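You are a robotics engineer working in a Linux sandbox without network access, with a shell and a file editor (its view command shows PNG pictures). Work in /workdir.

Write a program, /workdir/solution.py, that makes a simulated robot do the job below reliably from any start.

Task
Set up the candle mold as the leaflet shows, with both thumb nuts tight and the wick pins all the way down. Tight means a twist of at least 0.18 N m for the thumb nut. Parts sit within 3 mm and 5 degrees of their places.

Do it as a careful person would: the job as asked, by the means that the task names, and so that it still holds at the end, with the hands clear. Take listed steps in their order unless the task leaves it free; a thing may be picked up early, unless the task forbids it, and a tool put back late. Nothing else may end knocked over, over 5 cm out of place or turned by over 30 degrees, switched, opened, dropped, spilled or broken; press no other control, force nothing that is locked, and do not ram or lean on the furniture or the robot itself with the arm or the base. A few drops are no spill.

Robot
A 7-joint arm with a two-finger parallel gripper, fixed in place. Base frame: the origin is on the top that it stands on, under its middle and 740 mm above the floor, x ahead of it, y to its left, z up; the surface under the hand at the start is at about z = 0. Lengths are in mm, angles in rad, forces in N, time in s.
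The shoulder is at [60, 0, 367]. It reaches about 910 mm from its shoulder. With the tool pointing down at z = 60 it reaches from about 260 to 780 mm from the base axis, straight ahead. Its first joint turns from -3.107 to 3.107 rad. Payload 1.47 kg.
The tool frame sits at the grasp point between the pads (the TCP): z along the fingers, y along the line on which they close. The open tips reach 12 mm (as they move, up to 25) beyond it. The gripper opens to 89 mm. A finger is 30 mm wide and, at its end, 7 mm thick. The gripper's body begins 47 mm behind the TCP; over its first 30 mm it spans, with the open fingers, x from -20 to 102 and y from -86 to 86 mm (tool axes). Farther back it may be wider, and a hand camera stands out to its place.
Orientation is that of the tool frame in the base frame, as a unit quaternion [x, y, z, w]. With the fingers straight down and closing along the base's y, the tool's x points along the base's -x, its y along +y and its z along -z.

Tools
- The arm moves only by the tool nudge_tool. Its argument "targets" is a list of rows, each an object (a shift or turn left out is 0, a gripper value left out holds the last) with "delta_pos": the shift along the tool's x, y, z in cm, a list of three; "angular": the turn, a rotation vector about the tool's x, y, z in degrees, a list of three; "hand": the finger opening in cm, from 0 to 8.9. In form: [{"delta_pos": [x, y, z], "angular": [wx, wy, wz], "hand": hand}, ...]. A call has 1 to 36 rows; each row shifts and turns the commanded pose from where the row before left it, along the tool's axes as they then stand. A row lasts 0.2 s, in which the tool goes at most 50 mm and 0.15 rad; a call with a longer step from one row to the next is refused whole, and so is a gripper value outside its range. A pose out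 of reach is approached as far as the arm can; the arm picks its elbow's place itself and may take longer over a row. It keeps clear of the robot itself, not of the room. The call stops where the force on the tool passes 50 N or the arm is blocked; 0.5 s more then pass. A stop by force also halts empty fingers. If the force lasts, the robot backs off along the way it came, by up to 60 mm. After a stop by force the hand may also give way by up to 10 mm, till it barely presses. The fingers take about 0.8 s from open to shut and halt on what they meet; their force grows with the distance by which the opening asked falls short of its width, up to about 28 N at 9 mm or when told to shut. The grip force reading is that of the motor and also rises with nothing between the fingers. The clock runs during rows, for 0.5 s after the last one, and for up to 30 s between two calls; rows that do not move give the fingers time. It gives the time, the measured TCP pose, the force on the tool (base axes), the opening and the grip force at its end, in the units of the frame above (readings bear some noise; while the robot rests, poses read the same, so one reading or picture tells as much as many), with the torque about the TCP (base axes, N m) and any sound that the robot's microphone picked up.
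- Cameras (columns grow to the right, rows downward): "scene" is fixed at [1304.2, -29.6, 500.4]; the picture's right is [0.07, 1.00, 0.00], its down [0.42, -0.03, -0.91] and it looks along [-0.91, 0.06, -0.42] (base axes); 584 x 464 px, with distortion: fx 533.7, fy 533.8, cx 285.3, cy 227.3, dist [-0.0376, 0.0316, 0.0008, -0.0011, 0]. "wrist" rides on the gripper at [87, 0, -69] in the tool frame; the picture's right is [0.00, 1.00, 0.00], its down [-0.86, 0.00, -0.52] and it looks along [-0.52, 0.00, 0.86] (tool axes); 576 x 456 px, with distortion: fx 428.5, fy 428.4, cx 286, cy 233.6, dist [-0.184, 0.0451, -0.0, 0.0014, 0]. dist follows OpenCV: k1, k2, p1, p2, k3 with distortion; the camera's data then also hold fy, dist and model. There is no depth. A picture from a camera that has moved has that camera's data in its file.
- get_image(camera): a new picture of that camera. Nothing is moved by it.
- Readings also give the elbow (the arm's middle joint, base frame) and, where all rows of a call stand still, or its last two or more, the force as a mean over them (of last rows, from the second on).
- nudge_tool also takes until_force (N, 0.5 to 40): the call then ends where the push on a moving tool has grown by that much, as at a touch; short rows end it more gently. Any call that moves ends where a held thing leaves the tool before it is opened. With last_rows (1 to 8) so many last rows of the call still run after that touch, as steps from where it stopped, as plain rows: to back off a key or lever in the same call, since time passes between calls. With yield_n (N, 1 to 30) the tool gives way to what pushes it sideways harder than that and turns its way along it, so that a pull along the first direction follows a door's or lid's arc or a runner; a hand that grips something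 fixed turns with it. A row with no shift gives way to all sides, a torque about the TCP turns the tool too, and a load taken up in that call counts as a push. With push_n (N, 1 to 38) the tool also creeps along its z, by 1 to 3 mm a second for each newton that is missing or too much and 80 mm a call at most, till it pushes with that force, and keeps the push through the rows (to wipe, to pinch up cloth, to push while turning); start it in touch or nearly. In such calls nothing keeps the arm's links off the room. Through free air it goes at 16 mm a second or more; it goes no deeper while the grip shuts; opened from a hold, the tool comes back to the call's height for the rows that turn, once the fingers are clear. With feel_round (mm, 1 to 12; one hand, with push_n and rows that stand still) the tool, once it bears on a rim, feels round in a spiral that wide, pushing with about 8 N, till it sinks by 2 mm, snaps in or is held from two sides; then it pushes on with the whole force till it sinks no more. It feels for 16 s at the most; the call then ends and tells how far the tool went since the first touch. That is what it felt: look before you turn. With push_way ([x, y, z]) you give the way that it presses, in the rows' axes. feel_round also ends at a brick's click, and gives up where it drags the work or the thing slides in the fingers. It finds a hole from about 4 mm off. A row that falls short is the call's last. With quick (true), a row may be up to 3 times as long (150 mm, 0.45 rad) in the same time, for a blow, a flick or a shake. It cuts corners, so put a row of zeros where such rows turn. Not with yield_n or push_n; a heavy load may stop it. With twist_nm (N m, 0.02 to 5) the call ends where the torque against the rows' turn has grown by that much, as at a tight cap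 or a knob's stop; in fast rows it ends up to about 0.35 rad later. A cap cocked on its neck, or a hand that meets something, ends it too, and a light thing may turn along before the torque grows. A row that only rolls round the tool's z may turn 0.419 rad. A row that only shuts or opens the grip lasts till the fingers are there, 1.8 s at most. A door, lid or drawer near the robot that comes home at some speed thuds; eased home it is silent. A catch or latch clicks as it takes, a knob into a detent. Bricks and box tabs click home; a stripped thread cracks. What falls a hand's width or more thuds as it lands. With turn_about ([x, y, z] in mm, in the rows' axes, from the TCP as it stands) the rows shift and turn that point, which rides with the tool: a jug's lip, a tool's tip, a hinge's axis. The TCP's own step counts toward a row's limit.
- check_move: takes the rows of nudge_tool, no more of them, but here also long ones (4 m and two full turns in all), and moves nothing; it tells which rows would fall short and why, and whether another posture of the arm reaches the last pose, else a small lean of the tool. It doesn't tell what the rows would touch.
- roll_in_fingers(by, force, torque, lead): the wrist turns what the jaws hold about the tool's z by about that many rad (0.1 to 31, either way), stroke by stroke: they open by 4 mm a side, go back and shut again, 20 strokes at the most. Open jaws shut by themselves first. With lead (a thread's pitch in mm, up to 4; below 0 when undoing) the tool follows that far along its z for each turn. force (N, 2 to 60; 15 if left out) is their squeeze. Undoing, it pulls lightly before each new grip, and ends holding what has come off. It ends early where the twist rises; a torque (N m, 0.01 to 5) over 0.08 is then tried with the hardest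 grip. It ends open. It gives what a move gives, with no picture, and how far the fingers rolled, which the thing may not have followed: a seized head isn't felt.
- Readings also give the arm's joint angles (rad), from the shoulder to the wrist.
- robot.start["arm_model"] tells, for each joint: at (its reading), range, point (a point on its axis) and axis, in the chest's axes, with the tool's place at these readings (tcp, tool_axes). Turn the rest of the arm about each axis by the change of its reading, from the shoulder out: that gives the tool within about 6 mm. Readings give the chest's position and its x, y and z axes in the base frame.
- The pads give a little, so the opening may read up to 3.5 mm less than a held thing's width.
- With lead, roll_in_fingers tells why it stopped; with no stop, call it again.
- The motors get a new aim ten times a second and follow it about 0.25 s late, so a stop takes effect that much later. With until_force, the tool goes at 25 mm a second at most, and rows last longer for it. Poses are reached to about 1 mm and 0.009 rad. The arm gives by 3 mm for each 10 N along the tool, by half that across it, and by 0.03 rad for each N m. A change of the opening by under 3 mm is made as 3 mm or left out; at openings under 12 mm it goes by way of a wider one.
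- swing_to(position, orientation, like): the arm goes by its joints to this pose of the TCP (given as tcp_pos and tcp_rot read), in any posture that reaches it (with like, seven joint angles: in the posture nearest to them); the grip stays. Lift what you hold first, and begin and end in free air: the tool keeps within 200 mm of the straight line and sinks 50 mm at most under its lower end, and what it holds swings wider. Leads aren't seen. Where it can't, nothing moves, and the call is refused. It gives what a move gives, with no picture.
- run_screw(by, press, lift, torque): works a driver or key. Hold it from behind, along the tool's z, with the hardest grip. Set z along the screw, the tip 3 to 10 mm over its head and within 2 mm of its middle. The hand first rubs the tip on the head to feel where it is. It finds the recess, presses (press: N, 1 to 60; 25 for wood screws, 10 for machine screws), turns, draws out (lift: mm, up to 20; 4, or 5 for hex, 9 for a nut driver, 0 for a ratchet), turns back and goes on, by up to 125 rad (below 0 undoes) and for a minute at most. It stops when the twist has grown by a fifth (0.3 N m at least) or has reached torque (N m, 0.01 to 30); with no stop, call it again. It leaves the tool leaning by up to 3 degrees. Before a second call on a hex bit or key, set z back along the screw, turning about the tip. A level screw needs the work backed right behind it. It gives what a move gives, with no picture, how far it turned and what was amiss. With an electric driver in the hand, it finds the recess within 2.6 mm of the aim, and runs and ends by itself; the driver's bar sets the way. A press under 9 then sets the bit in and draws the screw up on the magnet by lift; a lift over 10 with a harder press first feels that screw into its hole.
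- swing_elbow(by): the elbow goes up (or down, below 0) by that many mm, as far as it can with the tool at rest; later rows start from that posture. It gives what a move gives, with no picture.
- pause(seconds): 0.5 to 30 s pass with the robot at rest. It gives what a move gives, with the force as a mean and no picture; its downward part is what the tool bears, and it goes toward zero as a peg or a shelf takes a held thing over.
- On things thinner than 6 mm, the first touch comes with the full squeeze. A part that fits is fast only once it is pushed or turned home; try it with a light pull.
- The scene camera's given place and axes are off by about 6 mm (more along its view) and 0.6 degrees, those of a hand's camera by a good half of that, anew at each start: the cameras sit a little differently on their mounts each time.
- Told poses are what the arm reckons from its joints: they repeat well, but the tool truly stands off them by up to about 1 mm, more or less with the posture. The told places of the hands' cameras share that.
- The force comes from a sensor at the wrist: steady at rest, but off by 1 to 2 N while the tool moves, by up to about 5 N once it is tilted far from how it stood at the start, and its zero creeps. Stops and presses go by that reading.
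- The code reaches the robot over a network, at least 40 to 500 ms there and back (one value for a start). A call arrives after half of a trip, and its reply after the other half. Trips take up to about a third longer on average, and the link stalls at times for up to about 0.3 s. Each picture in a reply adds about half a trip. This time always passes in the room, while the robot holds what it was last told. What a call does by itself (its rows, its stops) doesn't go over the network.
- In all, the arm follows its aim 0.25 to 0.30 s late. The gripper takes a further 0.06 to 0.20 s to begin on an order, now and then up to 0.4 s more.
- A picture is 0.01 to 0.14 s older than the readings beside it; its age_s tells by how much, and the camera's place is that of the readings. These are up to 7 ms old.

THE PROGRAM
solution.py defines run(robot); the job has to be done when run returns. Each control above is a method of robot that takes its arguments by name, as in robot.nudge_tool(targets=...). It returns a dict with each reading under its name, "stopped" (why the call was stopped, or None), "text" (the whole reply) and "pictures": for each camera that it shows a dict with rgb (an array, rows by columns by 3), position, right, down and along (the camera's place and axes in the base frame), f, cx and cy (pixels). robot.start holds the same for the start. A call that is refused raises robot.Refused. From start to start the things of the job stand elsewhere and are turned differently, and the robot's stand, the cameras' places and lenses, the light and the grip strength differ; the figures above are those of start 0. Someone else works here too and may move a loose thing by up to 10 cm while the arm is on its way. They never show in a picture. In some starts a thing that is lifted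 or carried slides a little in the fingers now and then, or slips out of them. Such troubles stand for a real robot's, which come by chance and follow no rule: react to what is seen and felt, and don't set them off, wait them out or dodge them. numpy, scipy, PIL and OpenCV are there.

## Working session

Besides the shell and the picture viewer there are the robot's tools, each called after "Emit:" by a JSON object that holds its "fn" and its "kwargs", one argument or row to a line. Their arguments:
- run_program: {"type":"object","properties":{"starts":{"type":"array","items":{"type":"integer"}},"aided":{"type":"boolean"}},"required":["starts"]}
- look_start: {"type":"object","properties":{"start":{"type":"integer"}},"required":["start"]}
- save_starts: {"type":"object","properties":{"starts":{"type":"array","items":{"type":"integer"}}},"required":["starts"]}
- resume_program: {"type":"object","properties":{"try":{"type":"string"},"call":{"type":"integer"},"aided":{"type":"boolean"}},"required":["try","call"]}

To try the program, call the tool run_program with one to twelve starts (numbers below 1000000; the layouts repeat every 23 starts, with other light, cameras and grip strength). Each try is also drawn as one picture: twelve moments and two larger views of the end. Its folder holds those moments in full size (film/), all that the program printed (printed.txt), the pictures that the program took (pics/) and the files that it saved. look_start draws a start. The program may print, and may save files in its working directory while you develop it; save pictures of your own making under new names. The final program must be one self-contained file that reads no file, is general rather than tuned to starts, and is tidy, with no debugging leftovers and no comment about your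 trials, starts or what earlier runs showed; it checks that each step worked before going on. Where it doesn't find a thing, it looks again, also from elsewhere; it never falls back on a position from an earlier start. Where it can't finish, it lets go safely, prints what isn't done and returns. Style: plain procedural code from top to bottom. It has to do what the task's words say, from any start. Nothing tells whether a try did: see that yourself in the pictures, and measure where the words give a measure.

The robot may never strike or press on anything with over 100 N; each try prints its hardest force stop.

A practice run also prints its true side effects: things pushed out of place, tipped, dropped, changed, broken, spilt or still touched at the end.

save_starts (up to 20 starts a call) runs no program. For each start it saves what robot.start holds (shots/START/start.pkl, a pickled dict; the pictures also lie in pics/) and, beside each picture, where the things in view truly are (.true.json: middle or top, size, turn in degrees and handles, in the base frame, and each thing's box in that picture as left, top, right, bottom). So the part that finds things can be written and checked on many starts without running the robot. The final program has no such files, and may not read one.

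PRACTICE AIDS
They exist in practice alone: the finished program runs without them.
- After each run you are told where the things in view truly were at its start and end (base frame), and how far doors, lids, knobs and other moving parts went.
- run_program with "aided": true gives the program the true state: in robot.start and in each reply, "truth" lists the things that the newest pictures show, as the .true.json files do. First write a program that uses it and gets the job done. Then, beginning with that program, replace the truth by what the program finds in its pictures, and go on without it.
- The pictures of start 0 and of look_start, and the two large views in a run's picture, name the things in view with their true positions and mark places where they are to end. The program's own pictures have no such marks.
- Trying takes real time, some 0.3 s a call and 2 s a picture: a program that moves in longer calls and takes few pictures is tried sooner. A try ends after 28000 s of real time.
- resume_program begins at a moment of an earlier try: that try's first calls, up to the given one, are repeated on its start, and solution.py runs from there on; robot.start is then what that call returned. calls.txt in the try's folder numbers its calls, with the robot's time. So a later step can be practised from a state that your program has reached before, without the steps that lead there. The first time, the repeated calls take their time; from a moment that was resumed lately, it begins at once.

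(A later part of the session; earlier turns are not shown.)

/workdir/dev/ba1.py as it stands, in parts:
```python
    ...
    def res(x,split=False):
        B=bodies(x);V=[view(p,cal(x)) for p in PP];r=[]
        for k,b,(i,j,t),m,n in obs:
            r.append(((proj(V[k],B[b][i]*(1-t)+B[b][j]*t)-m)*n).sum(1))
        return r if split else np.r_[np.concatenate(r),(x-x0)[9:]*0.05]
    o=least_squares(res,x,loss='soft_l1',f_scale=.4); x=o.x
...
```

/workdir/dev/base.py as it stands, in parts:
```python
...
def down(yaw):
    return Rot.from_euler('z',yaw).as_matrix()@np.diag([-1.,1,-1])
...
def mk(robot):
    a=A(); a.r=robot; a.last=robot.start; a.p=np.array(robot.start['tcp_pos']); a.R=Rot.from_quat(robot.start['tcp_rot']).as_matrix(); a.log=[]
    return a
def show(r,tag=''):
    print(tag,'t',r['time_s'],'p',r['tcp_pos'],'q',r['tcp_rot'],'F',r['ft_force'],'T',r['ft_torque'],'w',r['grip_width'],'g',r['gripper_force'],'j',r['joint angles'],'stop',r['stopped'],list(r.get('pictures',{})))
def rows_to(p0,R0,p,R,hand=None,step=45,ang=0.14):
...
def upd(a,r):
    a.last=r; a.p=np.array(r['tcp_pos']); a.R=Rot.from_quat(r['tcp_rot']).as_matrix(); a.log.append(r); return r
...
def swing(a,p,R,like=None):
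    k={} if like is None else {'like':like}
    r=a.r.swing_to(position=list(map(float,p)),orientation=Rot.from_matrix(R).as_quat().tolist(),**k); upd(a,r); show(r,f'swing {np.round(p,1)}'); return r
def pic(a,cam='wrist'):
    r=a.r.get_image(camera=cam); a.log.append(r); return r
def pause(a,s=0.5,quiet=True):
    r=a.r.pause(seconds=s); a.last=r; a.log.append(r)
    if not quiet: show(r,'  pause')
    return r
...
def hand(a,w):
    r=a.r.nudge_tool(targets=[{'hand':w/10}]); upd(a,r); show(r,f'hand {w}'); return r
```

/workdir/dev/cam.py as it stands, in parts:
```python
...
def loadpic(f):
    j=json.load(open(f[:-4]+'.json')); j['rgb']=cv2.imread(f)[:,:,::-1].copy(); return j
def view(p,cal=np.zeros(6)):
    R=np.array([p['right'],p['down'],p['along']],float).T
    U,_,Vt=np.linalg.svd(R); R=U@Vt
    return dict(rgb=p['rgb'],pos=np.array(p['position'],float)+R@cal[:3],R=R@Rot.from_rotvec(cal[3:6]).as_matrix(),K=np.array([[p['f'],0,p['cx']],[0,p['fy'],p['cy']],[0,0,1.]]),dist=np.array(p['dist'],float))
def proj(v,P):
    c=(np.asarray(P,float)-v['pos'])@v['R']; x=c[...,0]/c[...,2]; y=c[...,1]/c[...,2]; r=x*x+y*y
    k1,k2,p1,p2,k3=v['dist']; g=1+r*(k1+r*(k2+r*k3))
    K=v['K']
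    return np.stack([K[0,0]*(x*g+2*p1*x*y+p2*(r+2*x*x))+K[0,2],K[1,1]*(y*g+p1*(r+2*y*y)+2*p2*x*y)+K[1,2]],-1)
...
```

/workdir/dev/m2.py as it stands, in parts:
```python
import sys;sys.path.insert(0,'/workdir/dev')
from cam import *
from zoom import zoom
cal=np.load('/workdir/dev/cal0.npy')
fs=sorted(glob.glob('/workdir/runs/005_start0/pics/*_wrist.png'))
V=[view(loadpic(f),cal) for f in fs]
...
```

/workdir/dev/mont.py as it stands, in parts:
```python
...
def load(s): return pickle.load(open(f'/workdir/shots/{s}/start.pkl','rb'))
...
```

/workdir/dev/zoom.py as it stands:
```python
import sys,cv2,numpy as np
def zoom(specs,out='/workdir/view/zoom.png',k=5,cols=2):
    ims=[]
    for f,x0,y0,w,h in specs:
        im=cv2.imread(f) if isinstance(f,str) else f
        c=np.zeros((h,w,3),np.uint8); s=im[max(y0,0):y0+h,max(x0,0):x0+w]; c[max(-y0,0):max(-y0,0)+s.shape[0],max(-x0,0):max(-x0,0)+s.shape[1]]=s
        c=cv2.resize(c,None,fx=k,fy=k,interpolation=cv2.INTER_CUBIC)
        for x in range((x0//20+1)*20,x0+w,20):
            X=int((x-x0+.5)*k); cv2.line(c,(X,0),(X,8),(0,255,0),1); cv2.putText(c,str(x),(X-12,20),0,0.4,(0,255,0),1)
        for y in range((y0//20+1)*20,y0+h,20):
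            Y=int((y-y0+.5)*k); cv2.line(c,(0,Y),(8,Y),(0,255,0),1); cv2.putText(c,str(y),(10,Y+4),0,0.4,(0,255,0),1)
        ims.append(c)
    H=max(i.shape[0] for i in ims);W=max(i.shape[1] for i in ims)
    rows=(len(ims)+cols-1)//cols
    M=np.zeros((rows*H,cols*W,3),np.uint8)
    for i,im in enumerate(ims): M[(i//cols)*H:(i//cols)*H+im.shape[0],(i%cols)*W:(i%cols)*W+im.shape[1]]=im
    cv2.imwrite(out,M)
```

Emit:
{"fn": "run_program", "kwargs": {
  "starts": [0],
  "aided": true
}}

```text
start 0: the program ran to its end; ended at 129 s after 110 calls; force stops 0; side effects: none; picture: runs/007_start0/film.png
truly, at the start (base frame, mm): round mold tube middle [322.0, -67.0, 33.0], turned -163.0 degrees; square mold tube middle [425.0, 230.0, 33.0], turned 89.0 degrees; hexagonal mold tube middle [233.0, 160.0, 33.0], turned 136.0 degrees; wick bridge middle [531.0, -125.0, 7.0], turned 142.0 degrees; wick pin middle [697.0, 134.0, 59.0], turned 0.0 degrees; wick pin middle [749.0, 133.0, 59.0], turned 0.0 degrees; wick pin middle [802.0, 134.0, 59.0], turned 0.0 degrees; thumb nut middle [764.0, -38.0, 8.0], turned 48.0 degrees; thumb nut middle [623.0, 46.0, 8.0], turned -53.0 degrees
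truly, at the end (base frame, mm): round mold tube middle [378.0, 93.0, 49.0], turned -163.0 degrees; square mold tube middle [425.0, 230.0, 33.0], turned 89.0 degrees; hexagonal mold tube middle [233.0, 160.0, 33.0], turned 136.0 degrees; wick bridge middle [531.0, -125.0, 7.0], turned 142.0 degrees; wick pin middle [697.0, 134.0, 59.0], turned 0.0 degrees; wick pin middle [749.0, 133.0, 59.0], turned 0.0 degrees; wick pin middle [802.0, 134.0, 59.0], turned 0.0 degrees; thumb nut middle [764.0, -38.0, 8.0], turned 48.0 degrees; thumb nut middle [623.0, 46.0, 8.0], turned -53.0 degrees; leaflet middle [414.0, 398.0, 133.0], turned 7.0 degrees
t by 52.0 mm and 0.0 rad; no clear posture reaches the last pose from here; it does with the tool turned by [-0.035, -0.524, 0.0] rad about the base axes)
[673. 440.  27.] 0 0 would fall short: row 2, 3 (row 2: the arm is stretched; short by 35.0 mm and 0.0 rad; no clear posture reaches the last pose from here; it does with the tool turned by [0.314, -0.419, 0.0] rad about the base axes)
[673. 440.  27.] 1.57 0 would fall short: row 2, 3 (row 2: the arm is stretched; short by 35.0 mm and 0.0 rad; no clear posture reaches the last pose from here; it does with the tool turned by [0.314, -0.419, 0.0] rad about the base axes)
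[673. 440.  27.] 0 -0.26 would fall short: row 2, 3 (row 2: the arm is stretched; short by 102.0 mm and 0.0 rad; no clear posture reaches the last pose from here)
{'stopped': None, 'text': 'would fall short: row 2, 3 (row 2: the arm is stretched; short by 102.0 mm and 0.0 rad; no clear posture reaches the last pose from here)', 'would fall short': 'row 2, 3 (row 2: the arm is stretched; short by 102.0 mm and 0.0 rad; no clear posture reaches the last pose from here)', 'truth': [{'name': 'round mold tube', 'centre': [378.0, 93.0, 49.0], 'size': [50.0, 50.0, 66.0], 'yaw': -163.0, 'tilt': 0, 'foot_top_z': [16.0, 82.0]}, {'name': 'square mold tube', 'centre': [425.0, 230.0, 33.0], 'size': [47.0, 47.0, 66.0], 'yaw': 89.0, 'tilt': 0, 'foot_top_z': [0.0, 66.0]}, {'name': 'hexagonal mold tube', 'centre': [233.0, 160.0, 33.0], 'size': [57.0, 49.0, 66.0], 'yaw': 136.0, 'tilt': 0, 'foot_top_z': [0.0, 66.0]}, {'name': 'wick bridge', 'centre': [531.0, -125.0, 7.0], 'size': [280.0, 26.0, 14.0], 'yaw': 142.0, 'tilt': 0, 'foot_top_z': [0.0, 14.0]}, {'name': 'wick pin', 'centre': [697.0, 134.0, 59.0], 'size': [16.0, 16.0, 105.0], 'yaw': 0.0, 'tilt': 2, 'foot_top_z': [6.0, 112.0]}, {'name': 'wick pin', 'centre': [749.0, 133.0, 59.0], 'size': [16.0, 16.0, 105.0], 'yaw': 0.0, 'tilt': 1, 'foot_top_z': [6.0, 111.0]}, {'name': 'wick pin', 'centre': [802.0, 134.0, 59.0], 'size': [16.0, 16.0, 105.0], 'yaw': 0.0, 'tilt': 1, 'foot_top_z': [6.0, 111.0]}, {'name': 'thumb nut', 'centre': [764.0, -38.0, 8.0], 'size': [27.0, 27.0, 15.0], 'yaw': 48.0, 'tilt': 0, 'foot_top_z': [0.0, 15.0]}, {'name': 'thumb nut', 'centre': [623.0, 46.0, 8.0], 'size': [27.0, 27.0, 15.0], 'yaw': -53.0, 'tilt': 0, 'foot_top_z': [0.0, 15.0]}, {'name': 'leaflet', 'centre': [414.0, 398.0, 133.0], 'size': [420.0, 193.0, 265.0],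 'yaw': 7.0, 'tilt': 0, 'foot_top_z': [0.0, 265.0]}], 'pictures': {}}
```

```bash
cd /workdir && d=$(ls -d runs/* | tail -1); sed 's/ j \[.*\] stop/ stop/' $d/printed.txt | cut -c1-330; ls $d/pics/*.png | xargs -n1 basename | tr '\n' ' '
```

```text
swing [ 740 -100  200] t 3.6 p [739.9, -100.5, 200.5] q [1.0, 0.001, -0.001, 0.002] F [0.0, -0.3, 0.1] T [0.04, 0.0, 0.0] w 88.8 g 0.0 stop None []
hand 89 t 4.5 p [740.0, -100.2, 200.4] q [1.0, 0.0, 0.0, 0.001] F [0.1, -0.2, 0.0] T [0.03, 0.02, 0.0] w 88.8 g 0.2 stop None []
hand 60 t 6.1 p [740.0, -100.2, 200.4] q [1.0, 0.0, 0.0, 0.001] F [0.0, -0.2, 0.0] T [0.03, 0.0, 0.0] w 60.1 g 0.0 stop None []
hand 40 t 7.7 p [740.0, -100.2, 200.4] q [1.0, 0.0, 0.0, 0.001] F [0.1, -0.3, -0.1] T [0.03, 0.01, 0.0] w 40.0 g 0.2 stop None []
hand 26 t 9.3 p [740.0, -100.2, 200.3] q [1.0, 0.0, 0.0, 0.001] F [0.1, -0.3, -0.1] T [0.05, 0.02, 0.0] w 26.0 g 0.1 stop None []
move [ 740.  -100.2  200.3] t 12.7 p [739.9, -100.3, 200.1] q [0.708, -0.707, -0.001, 0.0] F [-0.4, -0.1, -0.1] T [0.01, -0.05, -0.01] w 26.0 g 0.1 stop None []
move [500 -50 200] t 17.2 p [500.2, -50.0, 199.8] q [1.0, -0.002, 0.003, -0.001] F [0.0, -0.3, 0.0] T [0.04, 0.0, -0.01] w 26.0 g 0.0 stop None []
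   fine [-0.1  0.7  0.3] [2. 6. 4.] [-0.1, -0.1, 0.1]
   fine [-0.2 -0.4 -0.6] [ 2. -4. -6.] [0.0, 0.2, 0.2]
   fine [-0.1 -0.4  0.4] [-6.  6.  4.] [-0.2, -0.2, 0.1]
   fine [-0.2  0.8  0.2] [ 2. -4.  4.] [0.0, 0.0, 0.1]
   fine [ 0.8 -0.3  0.3] [ 2. -4. -6.] [-0.1, 0.0, -0.2]
   fine [-0.1 -0.2 -0.7] [-6.  6.  4.] [-0.4, -0.1, 0.6]
[0.03, 0, 0] [499.9, -50.3, 199.2] [1.0, 0.002, -0.003, 0.003]
[0.03, 0, 0] [499.9, -50.2, 199.2] [1.0, 0.002, -0.003, 0.003]
[0.03, 0, 0] [500.9, -50.2, 199.1] [1.0, 0.002, -0.003, 0.003]
[0.03, 0, 0] [500.8, -50.2, 199.1] [1.0, 0.002, -0.003, 0.003]
[-0.03, 0, 0] [500.8, -50.2, 199.1] [1.0, 0.002, -0.003, 0.003]
[-0.03, 0, 0] [500.8, -50.2, 199.1] [1.0, 0.002, -0.003, 0.003]
[-0.03, 0, 0] [499.9, -50.4, 199.1] [1.0, 0.002, -0.003, 0.003]
[-0.03, 0, 0] [499.9, -50.3, 199.1] [1.0, 0.002, -0.003, 0.003]
[0, 0.03, 0] [499.9, -50.3, 199.1] [1.0, 0.002, -0.003, 0.003]
[0, 0.03, 0] [499.9, -50.3, 199.1] [1.0, 0.002, -0.003, 0.003]
[0, 0.03, 0] [499.9, -50.4, 199.1] [1.0, 0.002, -0.003, 0.003]
[0, 0.03, 0] [499.9, -51.5, 199.1] [1.0, 0.002, -0.003, 0.003]
[0, 0, 0] [499.9, -51.4, 199.1] [1.0, 0.002, -0.003, 0.003]
[0, 0, 0] [499.9, -51.4, 199.1] [1.0, 0.002, -0.003, 0.003]
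[0, 0, 0.1] [499.9, -51.5, 199.1] [1.0, 0.002, -0.003, 0.003]
[0, 0, 0.1] [499.9, -51.5, 199.1] [1.0, 0.002, -0.003, 0.003]
[0, 0, 0.1] [499.9, -51.5, 199.1] [1.0, -0.003, -0.003, 0.004]
[0, 0, 0.1] [499.9, -51.5, 199.1] [1.0, -0.003, -0.003, 0.004]
[0, 0, -0.1] [499.9, -51.5, 199.1] [1.0, -0.003, -0.003, 0.004]
[0, 0, -0.1] [499.9, -51.5, 199.1] [1.0, -0.003, -0.003, 0.004]
[0, 0, -0.1] [499.9, -51.5, 199.1] [1.0, -0.003, -0.003, 0.004]
[0, 0, -0.1] [499.9, -51.4, 199.1] [1.0, 0.002, -0.003, 0.004]
move [ 420 -180   45] t 62.1 p [419.1, -178.5, 44.4] q [1.0, -0.002, -0.001, -0.003] F [0.0, 0.2, -0.3] T [-0.02, 0.02, 0.0] w 88.8 g 0.1 stop None []
move [ 420 -180    5] t 66.7 p [421.5, -180.6, 12.4] q [1.0, -0.002, 0.0, -0.002] F [-0.4, 0.5, 0.6] T [-0.04, -0.06, 0.01] w 88.8 g 0.1 stop stopped in row 14: the force on the tool changed by as much as was asked; the commanded pose now lies on the row's line, as far along as the tool got []
time_s: 66.7
tcp_pos: [421.5, -180.6, 12.4]
tcp_rot: [1.0, -
  pause t 67.8 p [420.8, -179.4, 12.5] q [1.0, -0.002, 0.0, -0.002] F [-0.2, 0.1, 0.2] T [-0.04, -0.03, -0.01] w 88.8 g 0.0 stop None []
move [ 420 -180   45] t 69.4 p [419.4, -179.0, 44.7] q [1.0, 0.003, 0.003, 0.002] F [0.0, 0.2, -0.1] T [-0.02, 0.0, -0.01] w 50.1 g 0.1 stop None []
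move [ 420 -180    5] t 73.3 p [419.2, -179.7, 23.1] q [1.0, 0.003, 0.002, 0.001] F [-0.4, 0.1, 0.7] T [0.03, -0.01, 0.0] w 50.1 g 0.3 stop stopped in row 10: the force on the tool changed by as much as was asked; the commanded pose now lies on the row's line, as far along as the tool got []
time_s: 73.3
tcp_pos: [419.2, -179.7, 23.1]
tcp_rot: [1.0, 0
  pause t 74.5 p [419.2, -179.7, 23.2] q [1.0, 0.003, 0.003, 0.002] F [-0.2, 0.2, 0.5] T [0.03, -0.02, 0.0] w 50.1 g 0.1 stop None []
move [ 420 -180   45] t 76.0 p [419.8, -180.1, 44.6] q [1.0, -0.002, -0.002, 0.001] F [-0.1, -0.1, 0.0] T [0.01, -0.02, 0.0] w 26.8 g 0.0 stop None []
move [ 420 -180    5] t 79.7 p [420.6, -180.3, 25.1] q [1.0, -0.002, -0.002, 0.001] F [0.0, 0.1, 0.3] T [0.04, -0.01, 0.01] w 27.2 g 0.1 stop stopped in row 9: the force on the tool changed by as much as was asked; the commanded pose now lies on the row's line, as far along as the tool got []
time_s: 79.7
tcp_pos: [420.6, -180.3, 25.1]
tcp_rot: [1.0, -
  pause t 80.8 p [420.6, -180.3, 25.1] q [1.0, -0.002, -0.002, 0.001] F [0.2, -0.2, 0.1] T [0.04, -0.01, 0.0] w 27.2 g 0.1 stop None []
move [ 420 -180  130] t 82.2 p [418.8, -180.2, 129.9] q [1.0, 0.003, 0.001, -0.002] F [0.1, -0.1, 0.1] T [0.02, 0.02, 0.0] w 74.8 g 0.0 stop None []
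move [322 -67 130] t 83.7 p [322.6, -66.7, 130.3] q [1.0, -0.002, 0.001, 0.001] F [-0.3, 0.0, -0.3] T [0.01, -0.04, 0.01] w 74.8 g 0.1 stop None []
move [322 -67  60] t 86.2 p [322.3, -67.1, 60.0] q [1.0, 0.002, -0.003, -0.003] F [-0.4, 0.0, -0.1] T [0.01, -0.05, -0.01] w 74.8 g 0.1 stop None []
   fine [ 0.  -0.2  0.3] [-6. -4. -6.] [0.0, -0.2, -0.1]
   fine [ 0.1 -0.3  0.3] [ 4. -6.  4.] [0.2, -0.1, 0.0]
   fine [ 0.3  0.8 -0.7] [4. 4. 4.] [-0.2, -0.1, 0.1]
   fine [-0.7  0.   0.3] [-6.  4. -6.] [-0.1, -0.2, -0.1]
hand 0 t 94.7 p [321.4, -67.1, 56.4] q [1.0, -0.003, -0.002, 0.002] F [-0.2, -0.5, 0.1] T [0.07, -0.02, 0.0] w 49.7 g 28.0 stop None []
move [322 -67 170] t 96.3 p [321.5, -67.2, 170.0] q [1.0, 0.002, 0.001, -0.001] F [-0.2, -0.1, -0.8] T [0.03, -0.02, 0.0] w 49.7 g 28.0 stop None []
  pause t 97.5 p [321.6, -67.2, 170.0] q [1.0, 0.002, 0.001, -0.001] F [-0.4, 0.0, -0.9] T [0.0, -0.06, 0.0] w 49.7 g 27.6 stop None []
move [377.5  91.9 170. ] t 100.0 p [378.2, 90.6, 170.0] q [1.0, -0.001, 0.0, 0.002] F [-0.1, 0.1, -0.7] T [0.0, -0.01, 0.01] w 49.7 g 27.7 stop None []
move [377.5  91.9 100. ] t 102.0 p [377.8, 92.4, 99.4] q [1.0, 0.0, 0.002, -0.001] F [0.0, -0.1, -0.6] T [0.02, 0.01, 0.0] w 49.7 g 27.8 stop None []
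   fine [0.1 0.4 0.6] [ 2. -0. -2.] [0.0, -0.2, -0.5]
   fine [0.  0.4 0.1] [ 2. -0. -2.] [0.0, -0.1, -0.7]
   fine [-0.1 -0.5 -0.2] [-6.  2. -2.] [-0.3, -0.1, -0.7]
   fine [-0.2  0.5 -0.6] [2. 2. 8.] [-0.2, 0.0, -0.7]
move [377.5  91.9  60. ] t 111.9 p [377.5, 92.6, 72.7] q [1.0, -0.001, -0.001, 0.0] F [-0.1, 0.1, 0.5] T [-0.01, 0.01, 0.0] w 49.7 g 28.2 stop stopped in row 13: the force on the tool changed by as much as was asked; the commanded pose now lies on the row's line, as far along as the tool got []
time_s: 111.9
tcp_pos: [377.5, 92.6, 72.7]
tcp_rot: [1.0, -0.001, -0.001, 0.0]
ft_force: [-0.1, 0.1, 0.5]
ft_torque: [-0.01, 0.01, 0.0]
grip_width: 49.7
gripper_force: 28.2
joint angles: [0.183, 0.222
  pause t 113.1 p [377.4, 92.6, 72.7] q [1.0, -0.001, -0.001, -0.001] F [0.1, 0.0, 0.3] T [0.02, -0.01, 0.0] w 49.7 g 28.0 stop None []
move [377.5  91.9  60. ] t 114.5 p [377.3, 92.5, 72.6] q [1.0, -0.001, -0.001, -0.001] F [-0.2, 0.1, 0.4] T [0.0, 0.02, 0.0] w 49.7 g 28.0 stop stopped in row 4: the force on the tool changed by as much as was asked; the commanded pose now lies on the row's line, as far along as the tool got []
  pause t 115.7 p [377.4, 92.6, 72.6] q [1.0, -0.001, -0.001, -0.001] F [-0.2, -0.1, 0.1] T [0.02, 0.03, -0.01] w 49.7 g 27.5 stop None []
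move [377.5  91.9  60. ] t 117.0 p [377.4, 92.6, 72.6] q [1.0, -0.001, -0.001, -0.001] F [-0.1, 0.1, 0.5] T [0.03, 0.03, 0.0] w 49.7 g 27.7 stop stopped in row 3: the force on the tool changed by as much as was asked; the commanded pose now lies on the row's line, as far along as the tool got []
  pause t 118.2 p [377.4, 92.6, 72.6] q [1.0, -0.001, -0.001, -0.001] F [0.0, 0.1, 0.3] T [0.03, 0.03, 0.0] w 49.7 g 27.9 stop None []
move [377.5  91.9  60. ] t 119.5 p [377.4, 92.6, 72.6] q [1.0, -0.001, -0.001, -0.001] F [0.0, 0.2, 0.6] T [0.01, 0.03, 0.01] w 49.7 g 27.0 stop stopped in row 3: the force on the tool changed by as much as was asked; the commanded pose now lies on the row's line, as far along as the tool got []
  pause t 120.7 p [377.4, 92.6, 72.6] q [1.0, -0.001, -0.001, -0.001] F [-0.1, 0.1, 0.3] T [0.02, 0.02, 0.0] w 49.7 g 27.6 stop None []
hand 75 t 122.2 p [377.2, 92.6, 72.5] q [1.0, -0.001, 0.004, 0.0] F [0.0, -0.1, -0.1] T [0.01, 0.01, 0.0] w 74.8 g 0.1 stop None []
move [377.5  91.9 170. ] t 123.5 p [378.0, 92.0, 169.7] q [1.0, -0.001, -0.001, -0.001] F [-0.2, 0.0, 0.0] T [0.0, -0.03, -0.01] w 74.8 g 0.0 stop None []
move [400   0 200] t 125.2 p [401.0, -0.5, 200.6] q [1.0, 0.002, -0.002, 0.001] F [-0.1, 0.0, -0.2] T [0.0, -0.02, 0.0] w 74.8 g 0.2 stop None []
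[227.  60.  27.] 0 0 would fall short: row 3 (row 3: the arm would meet the robot's body; short by 123.0 mm and 0.0 rad; another posture of the arm reaches the last pose)
[227.  60.  27.] 1.57 0 every row is in reach
[227.  60.  27.] 0 -0.26 every row is in reach
[257.   8.  55.] 0 0 every row is in reach
[257.   8.  55.] 1.57 0 every row is in reach
[257.   8.  55.] 0 -0.26 every row is in reach
[ 166. -166.   27.] 0 0 every row is in reach
[ 166. -166.   27.] 1.57 0 would fall short: row 3 (row 3: the arm would meet the robot's body; short by 87.0 mm and 0.0 rad; no clear posture reaches the last pose from here; it does with the tool turned by [0.436, 0.279, 0.0] rad about the base axes)
[ 166. -166.   27.] 0 -0.26 every row is in reach
[  30. -175.   27.] 0 0 would fall short: row 3 (row 3: the arm would meet the robot's body; short by 171.0 mm and 0.0 rad; another posture of the arm reaches the last pose)
[  30. -175.   27.] 1.57 0 would fall short: row 3 (row 3: the arm would meet the robot's body; short by 172.0 mm and 0.0 rad; no clear posture reaches the last pose from here; it does with the tool turned by [0.524, -0.087, 0.0] rad about the base axes)
[  30. -175.   27.] 0 -0.26 every row is in reach
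[ 213. -117.   27.] 0 0 every row is in reach
[ 213. -117.   27.] 1.57 0 every row is in reach
[ 213. -117.   27.] 0 -0.26 every row is in reach
[764. -38.  27.] 0 0 every row is in reach
[764. -38.  27.] 1.57 0 every row is in reach
[764. -38.  27.] 0 -0.26 would fall short: row 2, 3 (row 2: the arm is stretched; short by 52.0 mm and 0.0 rad; no clear posture reaches the last pose from here; it does with the tool turned by [-0.035, -0.524, 0.0] rad about the base axes)
[673. 440.  27.] 0 0 would fall short: row 2, 3 (row 2: the arm is stretched; short by 35.0 mm and 0.0 rad; no clear posture reaches the last pose from here; it does with the tool turned by [0.314, -0.419, 0.0] rad about the base axes)
[673. 440.  27.] 1.57 0 would fall short: row 2, 3 (row 2: the arm is stretched; short by 35.0 mm and 0.0 rad; no clear posture reaches the last pose from here; it does with the tool turned by [0.314, -0.419, 0.0] rad about the base axes)
[673. 440.  27.] 0 -0.26 would fall short: row 2, 3 (row 2: the arm is stretched; short by 102.0 mm and 0.0 rad; no clear posture reaches the last pose from here)
{'stopped': None, 'text': 'would fall short: row 2, 3 (row 2: the arm is stretched; short by 102.0 mm and 0.0 rad; no clear posture reaches the last pose from here)', 'would fall short': 'row 2, 3 (row 2: the arm is stretched; short by 102.0 mm and 0.0 rad; no clear posture reaches the last pose from here)', 'truth': [{'name': '
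000_scene.png 000_wrist.png 003_scene.png 005_scene.png 007_scene.png 009_scene.png 012_scene.png 069_wrist.png 076_wrist.png 078_wrist.png 082_wrist.png 091_wrist.png 092_scene.png 103_wrist.png 106_scene.png 
```

```bash
cd /workdir && python3 -c "
import sys;sys.path.insert(0,'dev')
from cam import *
d='runs/007_start0/pics/'
ims=[]
for n in [3,7,9,12]:
    v=view(loadpic(d+f'{n:03d}_scene.png'))
    Y,Z=np.meshgrid(np.arange(-130,130,.6),np.arange(230,-40,-.6))
    uv=proj(v,np.stack([Y*0+740,Y-100,Z+200],-1)).astype(np.float32)
    o=cv2.remap(v['rgb'],uv[...,0],uv[...,1],cv2.INTER_CUBIC)[...,::-1].copy()
    for y in range(-120,121,20): cv2.line(o,(int((y+130)/.6),0),(int((y+130)/.6),449),(0,160,0) if y else (0,0,255),1)
    for z in range(-20,221,20): cv2.line(o,(0,int((230-z)/.6)),(433,int((230-z)/.6)),(0,160,0) if z else (0,0,255),1)
    ims.append(o)
w=[cv2.resize(cv2.imread(d+f'{n:03d}_wrist.png'),(434,344)) for n in (76,82,91,103)]
cv2.imwrite('view/zoom.png',np.vstack([np.hstack(ims),np.hstack(w)]))
"
cat dev/base.py > solution.py; cat >> solution.py <<'E'
def run(robot):
    a=mk(robot); rng=np.random.default_rng(0)
    R0=down(np.pi*0.9); P0=np.array([500,-50,200.])
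    swing(a,P0,R0,[0,0.3,0,2,0,1.2,0.0]); pause(a,.5,False)
    c=[P0,R0]
    def go(way,tag):
        rows=[]
        for p,R,st in way:
            rows+=rows_to(c[0],c[1],p,R,None,st); c[0]=p; c[1]=R
        r=robot.nudge_tool(targets=rows+[{}]*4); upd(a,r)
        print(tag,np.round(a.p-c[0],1),np.round(Rot.from_matrix(a.R@c[1].T).as_rotvec()*1000,0))
    def rt(): return P0+rng.uniform(-2,2,3),Rot.from_rotvec(rng.uniform(-.01,.01,3)).as_matrix()@R0
    for k in range(7):
        p,R=rt(); go([(p,R,45)],'direct')
    for k in range(8):
        p,R=rt(); go([(p+[5,5,5],Rot.from_rotvec([.04,.04,.04]).as_matrix()@R,45),(p,R,45)],'via6')
    for k in range(8):
        p,R=rt(); go([(p+[0,0,10],Rot.from_rotvec([0,0,.06]).as_matrix()@R,45),(p,R,45)],'viaz')
    for k in range(5):
        p,R=rt(); go([(p+[20,20,20],Rot.from_rotvec([.07,.07,.07]).as_matrix()@R,45),(p,R,45)],'viabig')
        go([(p-[0,0,10],R,2)],'   down')
        go([(p-[0,0,13],R,.5)],'   slow')
E
```

```text
(no output)
```

View /workdir/view/zoom.png

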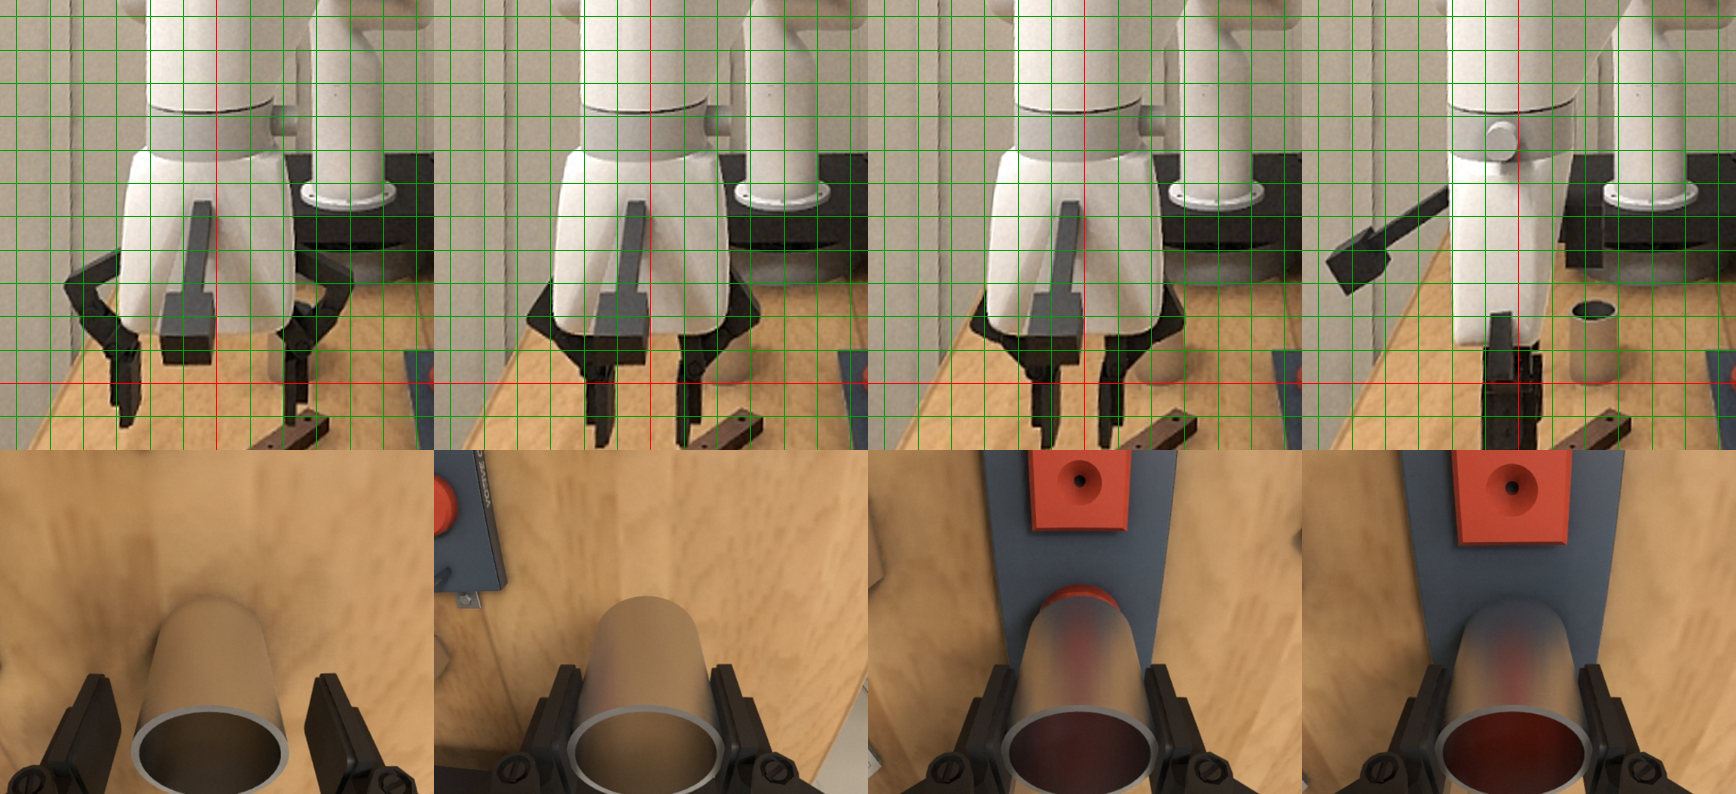

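Emit:
{"fn": "run_program", "kwargs": {
  "starts": [0],
  "aided": true
}}

```text
start 0: the program ran to its end; ended at 84 s after 40 calls; force stops 0; side effects: none; picture: runs/008_start0/film.png
truly, at the start (base frame, mm): round mold tube middle [322.0, -67.0, 33.0], turned -163.0 degrees; square mold tube middle [425.0, 230.0, 33.0], turned 89.0 degrees; hexagonal mold tube middle [233.0, 160.0, 33.0], turned 136.0 degrees; wick bridge middle [531.0, -125.0, 7.0], turned 142.0 degrees; wick pin middle [697.0, 134.0, 59.0], turned 0.0 degrees; wick pin middle [749.0, 133.0, 59.0], turned 0.0 degrees; wick pin middle [802.0, 134.0, 59.0], turned 0.0 degrees; thumb nut middle [764.0, -38.0, 8.0], turned 48.0 degrees; thumb nut middle [623.0, 46.0, 8.0], turned -53.0 degrees
truly, at the end (base frame, mm): round mold tube middle [322.0, -67.0, 33.0], turned -163.0 degrees; square mold tube middle [425.0, 230.0, 33.0], turned 89.0 degrees; hexagonal mold tube middle [233.0, 160.0, 33.0], turned 136.0 degrees; wick bridge middle [531.0, -125.0, 7.0], turned 142.0 degrees; wick pin middle [697.0, 134.0, 59.0], turned 0.0 degrees; wick pin middle [749.0, 133.0, 59.0], turned 0.0 degrees; wick pin middle [802.0, 134.0, 59.0], turned 0.0 degrees; thumb nut middle [764.0, -38.0, 8.0], turned 48.0 degrees; thumb nut middle [623.0, 46.0, 8.0], turned -53.0 degrees
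swing [500. -50. 200.] t 3.2 p [500.1, -50.0, 199.9] q [0.988, -0.156, -0.001, 0.001] F [-0.2, 0.0, -0.2] T [-0.01, -0.01, 0.01] w 88.8 g 0.0 j [-0.077, 0.106, -0.037, 2.314, 0.003, 0.723, 0.197] stop None []
  pause t 4.4 p [500.5, -49.8, 200.2] q [0.988, -0.155, -0.001, 0.001] F [-0.3, 0.0, 0.3] T [0.01, -0.04, 0.0] w 88.8 g 0.1 j [-0.079, 0.106, -0.035, 2.314, 0.003, 0.724, 0.195] stop None []
direct [-0.   0.1 -0.5] [ 0. -3. -5.]
direct [-0.3  0.1 -0.5] [ 2. -0.  3.]
direct [-0.4  0.1 -0. ] [-0. -0.  0.]
direct [-0.5 -0.4  0.3] [ 1.  4. -2.]
direct [ 0.1 -0.5  0.1] [ 2.  3. -2.]
direct [-0.4 -0.4  0.5] [-1. -3. -3.]
direct [-0.4 -0.1  0.4] [ 6. -4. -4.]
via6 [-0.1 -0.2 -0.1] [ 1. -0.  0.]
via6 [0.1 0.4 0.2] [-1.  6.  2.]
via6 [-0.1  0.1  0.1] [-0.  2. -2.]
via6 [ 0.1 -0.3 -0.3] [2. 3. 1.]
via6 [0.3 0.2 0.4] [-2.  1.  0.]
via6 [-0.3 -0.   0.1] [0. 4. 3.]
via6 [ 0.5 -0.3  0.3] [-3. -4.  5.]
via6 [ 0.4 -0.4  0.1] [1. 2. 0.]
viaz [ 0.2 -0.3  0.5] [ 2.  1. -2.]
viaz [ 0.4  0.1 -0.1] [ 1. -1.  2.]
viaz [-0.  -0.1  0.7] [-1. -1.  0.]
viaz [-0.3 -0.   0.3] [2. 1. 0.]
viaz [ 0.2 -0.3  0.3] [ 0.  3. -1.]
viaz [0.2 0.1 0.4] [0. 1. 2.]
viaz [-0.6  0.4  0. ] [ 0. -1. -0.]
viaz [ 0.3 -0.   0.2] [-3.  2.  0.]
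viabig [0.4 0.  0.5] [-3. -1. -2.]
   down [ 0.1 -0.1  0.2] [-3. -1. -2.]
   slow [-0.  -0.1  0.3] [-3. -1. -2.]
viabig [ 0.3 -0.2  0.3] [ 1. -2. -2.]
   down [0.2 0.1 0.6] [ 1. -2. -2.]
   slow [ 0.2 -0.   0.1] [ 1. -2. -2.]
viabig [-0.   0.2  0.3] [ 3.  2. -1.]
   down [0.1 0.2 0.2] [ 3.  2. -1.]
   slow [ 0.3  0.4 -0. ] [ 3.  2. -1.]
viabig [-0.2  0.3  0.1] [-1.  2.  0.]
   down [0.2 0.2 0.6] [-1.  2.  0.]
   slow [0.2 0.3 0.3] [-1.  2.  0.]
viabig [ 0.  -0.2  0.1] [ 3. -3.  4.]
   down [ 0.1 -0.1  0.2] [ 3. -3.  4.]
   slow [ 0.3 -0.1 -0.2] [ 3. -3.  4.]
```

```bash
cd /workdir && cat > dev/lat.py <<'E'
import re,numpy as np,sys
sys.path.insert(0,'dev')
from base import *
np.set_printoptions(suppress=True,precision=2,linewidth=200)
L=[l for l in open('runs/008_start0/printed.txt') if l.count('[')==2]
rng=np.random.default_rng(0);R0=down(np.pi*0.9); P0=np.array([500,-50,200.])
for l in L:
    tag=l.split()[0]; e,ea=[np.array(s.split(),float) for s in re.findall(r'\[(.*?)\]',l)]
    if tag=='down': p=p-[0,0,10]
    elif tag=='slow': p=p-[0,0,3]
    else: p=P0+rng.uniform(-2,2,3); rv=rng.uniform(-.01,.01,3)
    m=p+e-P0; mr=rv*1000+ea
    print(f'{tag:7s}',m,R0.T@m,np.round(mr),np.round(R0.T@mr))
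E
python3 dev/lat.py
```

```text
direct  [ 0.55 -0.82 -2.34] [0.77 0.61 2.34] [-10.   3.   3.] [-10.  -0.  -3.]
direct  [ 0.13  1.02 -0.33] [-0.19 -1.01  0.33] [11.  6. -7.] [ 8. -9.  7.]
direct  [ 1.03 -1.77  0.92] [ 1.52  1.36 -0.92] [-6.  7.  1.] [-8. -5. -1.]
direct  [-1.3  -0.71 -1.59] [-1.02  1.08  1.59] [-7.  7.  1.] [-8. -5. -1.]
direct  [ 0.56 -0.97  2.09] [ 0.83  0.74 -2.09] [12.  7.  1.] [  9. -10.  -1.]
direct  [ 0.35 -0.84 -0.96] [0.6  0.69 0.96] [ 3. -2. -7.] [4. 1. 7.]
direct  [-0.46  1.46  2.14] [-0.88 -1.25 -2.14] [ 3. -3. -8.] [4. 1. 8.]
via6    [ 0.28 -0.85 -0.53] [0.53 0.72 0.53] [ 9. -5.  2.] [10.  2. -2.]
via6    [-1.56  1.73  1.35] [-2.02 -1.16 -1.35] [-6. 14. -7.] [-10. -11.   7.]
via6    [-0.76 -1.3  -0.1 ] [-0.32  1.47  0.1 ] [  6.  -3. -11.] [ 7.  1. 11.]
via6    [-0.28 -1.51 -1.94] [0.2  1.52 1.94] [ 4. -1.  4.] [ 4. -0. -4.]
via6    [-0.9   1.97 -0.14] [-1.47 -1.59  0.14] [-10.   4.   9.] [-11.  -0.  -9.]
via6    [-0.54  1.82  0.1 ] [-1.07 -1.56 -0.1 ] [-1.  6. 13.] [ -3.  -6. -13.]
via6    [ 2.3  -0.46  1.33] [ 2.33 -0.27 -1.33] [-3. -3. 11.] [ -2.   4. -11.]
via6    [0.06 0.54 0.94] [-0.11 -0.53 -0.94] [10. -6.  5.] [11.  2. -5.]
viaz    [ 1.91  1.57 -1.44] [ 1.33 -2.08  1.44] [ 9. 11.  7.] [  6. -13.  -7.]
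viaz    [-1.    1.99  1.46] [-1.57 -1.58 -1.46] [ 7. -1. -3.] [ 8. -1.  3.]
viaz    [ 1.21  1.59 -0.24] [ 0.66 -1.89  0.24] [-0. -2.  9.] [ 0.  2. -9.]
viaz    [-2.14  0.93  0.76] [-2.32 -0.22 -0.76] [ -7.   5. -10.] [-9. -3. 10.]
viaz    [ 1.23 -0.25  2.02] [ 1.25 -0.14 -2.02] [ -9.  10. -10.] [-11.  -7.  10.]
viaz    [-0.42 -0.18  2.26] [-0.35  0.3  -2.26] [ 1. -4. -3.] [2. 3. 3.]
viaz    [ 0.95 -0.7  -1.5 ] [1.12 0.37 1.5 ] [-4.  1.  1.] [-4.  1. -1.]
viaz    [ 1.54  0.24 -0.65] [ 1.39 -0.71  0.65] [-5.  8.  3.] [-7. -6. -3.]
viabig  [ 2.24 -0.52  0.71] [ 2.29 -0.19 -0.71] [-1.  6. -9.] [-3. -5.  9.]
down    [ 1.94 -0.62 -9.59] [ 2.03 -0.01  9.59] [-1.  6. -9.] [-3. -5.  9.]
slow    [  1.84  -0.62 -12.49] [ 1.94  0.02 12.49] [-1.  6. -9.] [-3. -5.  9.]
viabig  [-0.07  1.44 -1.53] [-0.52 -1.35  1.53] [ 7. -4.  5.] [ 8.  1. -5.]
down    [ -0.17   1.74 -11.23] [-0.7  -1.6  11.23] [ 7. -4.  5.] [ 8.  1. -5.]
slow    [ -0.17   1.64 -14.73] [-0.67 -1.51 14.73] [ 7. -4.  5.] [ 8.  1. -5.]
viabig  [-1.96 -0.34 -1.39] [-1.76  0.93  1.39] [ 6. -3.  3.] [ 7.  1. -3.]
down    [ -1.86  -0.34 -11.49] [-1.66  0.9  11.49] [ 6. -3.  3.] [ 7.  1. -3.]
slow    [ -1.66  -0.14 -14.69] [-1.54  0.65 14.69] [ 6. -3.  3.] [ 7.  1. -3.]
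viabig  [ 1.58 -1.19  1.56] [ 1.87  0.65 -1.56] [-10.  -0.  -1.] [-9.  3.  1.]
down    [ 1.98 -1.29 -7.94] [2.28 0.62 7.94] [-10.  -0.  -1.] [-9.  3.  1.]
slow    [  1.98  -1.19 -11.24] [ 2.25  0.52 11.24] [-10.  -0.  -1.] [-9.  3.  1.]
viabig  [-0.04  1.71  1.2 ] [-0.57 -1.61 -1.2 ] [-1. -8. 11.] [  2.   7. -11.]
down    [ 0.06  1.81 -8.7 ] [-0.51 -1.73  8.7 ] [-1. -8. 11.] [  2.   7. -11.]
slow    [  0.26   1.81 -12.1 ] [-0.32 -1.8  12.1 ] [-1. -8. 11.] [  2.   7. -11.]
```

```bash
cd /workdir && sed -i 's/return r if split else np.r_\[np.concatenate(r),(x-x0)\[9:\]\*0.05\]/return r if split else np.r_[np.concatenate(r),(x-x0)[9:]*0.05,[(x[9]-72)*10]*400]/' dev/ba1.py && python3 dev/ba1.py | tail -12 | head -1 && python3 dev/m2.py | sed 's/np.float64//g' | head -3 && cat > dev/m3.py <<'E'
import sys;sys.path.insert(0,'/workdir/dev')
from cam import *
cal=np.load('/workdir/dev/cal0.npy')
fs=sorted(glob.glob('/workdir/runs/005_start0/pics/*_wrist.png'))
V=[view(loadpic(f),cal) for f in fs]
def side(v,c,half,z0,z1,res):
    d=np.array(c)-v['pos'][:2]; d/=np.linalg.norm(d); n=np.array([d[1],-d[0]])
    Y,Z=np.meshgrid(np.arange(-half,half,res),np.arange(z1,z0,-res))
    uv=proj(v,np.stack([c[0]+Y*n[0],c[1]+Y*n[1],Z],-1)).astype(np.float32)
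    o=cv2.remap(v['rgb'],uv[...,0],uv[...,1],cv2.INTER_CUBIC)[...,::-1].copy()
    for z in range(z0,z1,10):
        cv2.line(o,(0,int((z1-z)/res)),(15,int((z1-z)/res)),(0,255,0),1); cv2.putText(o,str(z),(16,int((z1-z)/res)+4),0,.35,(0,255,0))
    cv2.line(o,(int(half/res),0),(int(half/res),20),(0,255,0),1)
    return o
ims=[side(V[k],c,12,10,130,.15) for k,c in [(8,(574.5,91.9)),(8,(324.5,91.9)),(2,(574.5,91.9)),(2,(324.5,91.9)),(4,(324.5,91.9)),(7,(574.5,91.9)),(19,(749,133)),(19,(697,134)),(18,(749,133))]]
cv2.imwrite('/workdir/view/zoom.png',np.hstack(ims))
E
python3 dev/m3.py
```

```text
{'x': 449.512, 'y': 91.856, 'yaw': -0.0, 'tx': 2.209, 'ty': -0.571, 'tz': -3.287, 'rx': -4.633, 'ry': -2.367, 'rz': 4.033, 'pitch': 72.001, 'zp': 16.309, 'z1': 25.791, 'z2': 29.419, 'rr': 21.923, 'rs': 20.525, 'rh': 21.455, 'ch': 1.918, 'L': 144.435, 'W': 41.965, 'z0': 0.0}
10 [((-125.91), (0.27), (6.98)), ((-72.7), (0.56), (4.8)), ((-0.39), (0.71), (4.69)), ((71.94), (1.12), (4.57)), ((124.99), (1.3), (6.71))]
11 [((-125.11), (0.14), (6.88)), ((-72.05), (0.26), (4.64)), ((0.29), (0.53), (4.49)), ((72.52), (0.82), (4.46)), ((125.74), (1.02), (6.62))]
12 [((-72.62), (0.22), (4.93)), ((-0.42), (0.52), (4.86)), ((71.91), (0.89), (4.74))]
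```

View /workdir/view/zoom.png

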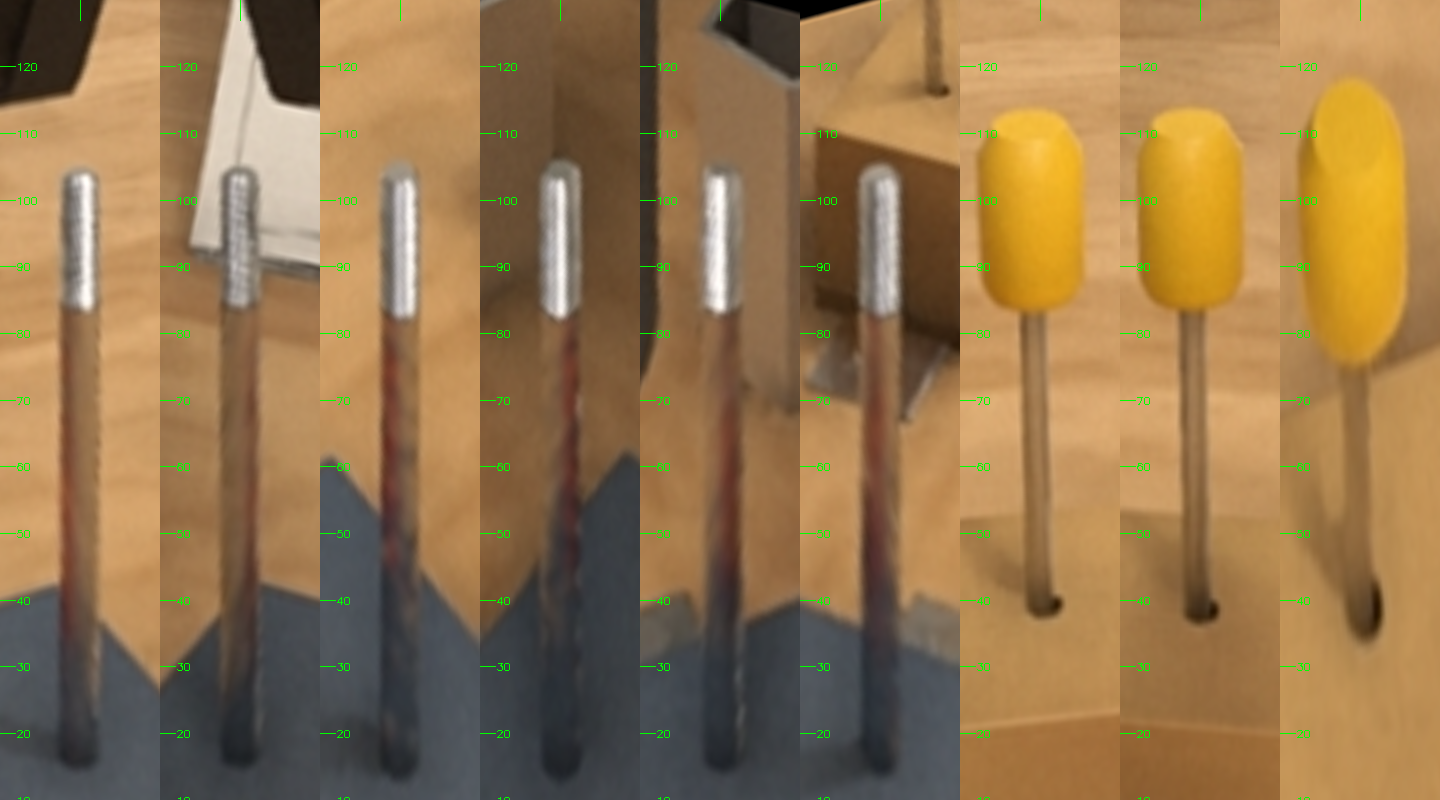

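```bash
cd /workdir && cat >> dev/base.py <<'E'
def go(a,way,hand=None,rest=0,tag='go',**k):
    rows=[];p0,R0=a.c
    for p,R,st in way:
        p=np.array(p,float); rows+=rows_to(p0,R0,p,R,hand,st); p0,R0=p,R
    r=a.r.nudge_tool(targets=rows+[{}]*rest,**k); upd(a,r); a.c=(p0,R0)
    if r['stopped']: a.c=(np.r_[p0[:2],a.p[2]],R0)
    if tag: show(r,tag)
    return r
def aim(a,p,R,pts=((0,0,0),),tol=.3,n=10):
    p=np.array(p,float);pts=np.array(pts,float)
    for k in range(n):
        go(a,[(p+[0,0,4],Rot.from_rotvec([0,0,.03]).as_matrix()@R,45),(p,R,45)],rest=4,tag=None)
        e=(a.p+pts@a.R.T)-(p+pts@R.T); print('   aim',np.round(e[:,:2].ravel(),1))
        if np.linalg.norm(e[:,:2],axis=1).max()<tol: break
        a.c=(a.c[0]+(a.p-p)*.25,a.c[1])
E
cat dev/base.py > solution.py; cat >> solution.py <<'E'
def run(robot):
    a=mk(robot)
    R=down(np.pi); B=np.array([449.5,91.9])
    swing(a,[400,0,200],R,[0,0,0,2.3,0,0.8,0.0]); a.c=(np.array([400,0,200.]),R)
    for c,yaw,u in [((321.6,-66.5),180,-72),((425.7,229.4),179,0),((234,161),136,72)]:
        Rg=down(np.radians(yaw))
        go(a,[((*c,170),Rg,45),((*c,56),Rg,30)],hand=75,rest=3); hand(a,0)
        t=B+[u,0]
        go(a,[((*c,170),Rg,45),((*t,170),R,45),((*t,95),R,30)],rest=3); pic(a)
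        go(a,[((*t,65),R,2)],until_force=6); hand(a,70); go(a,[((*t,170),R,45)])
    c=(531,-125.6); Rg=down(np.radians(142.25))
    go(a,[((*c,170),Rg,45),((*c,28),Rg,30)],hand=45,rest=3); aim(a,(*c,27.5),Rg,tol=.3); pic(a); hand(a,0); pic(a)
    go(a,[((*c,170),Rg,45),((*B,170),R,45),((*B,125),R,30)],rest=3); aim(a,(*B,122),R,[(125,0,0),(-125,0,0)],.45); pic(a); pic(a,'scene')
    go(a,[((*B,90),R,1.5)],until_force=6); pause(a,.5,False); pic(a)
    hand(a,45); go(a,[((*B,200),R,45)]); pause(a); pic(a)
    for c,yaw,u in [((623,46),90,125),((764,-38),180,-125)]:
        Rg=down(np.radians(yaw)); t=B+[u,0]
        go(a,[((*c,170),Rg,45),((*c,28),Rg,30)],hand=45,rest=3); aim(a,(*c,27.5),Rg,tol=.3); pic(a); hand(a,0); pic(a)
        go(a,[((*c,170),Rg,45),((*t,170),R,45),((*t,137),R,30)],rest=3); aim(a,(*t,135),R,[(0,0,27)],.3); pic(a)
        go(a,[((*t,115),R,1.5)],until_force=4); pause(a,.5,False); pic(a)
        for k in range(4):
            r=robot.roll_in_fingers(by=31,lead=1.0,torque=0.3,force=15); upd(a,r); print(r['text']); pic(a)
            if r['stopped']: break
        a.c=(a.p,a.R)
        hand(a,45); go(a,[((*t,200),a.R,45)]); go(a,[((*t,200),R,45)]); pause(a); pic(a)
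    pickle.dump(a.log,open('log.pkl','wb'))
E
```

```text
(no output)
```

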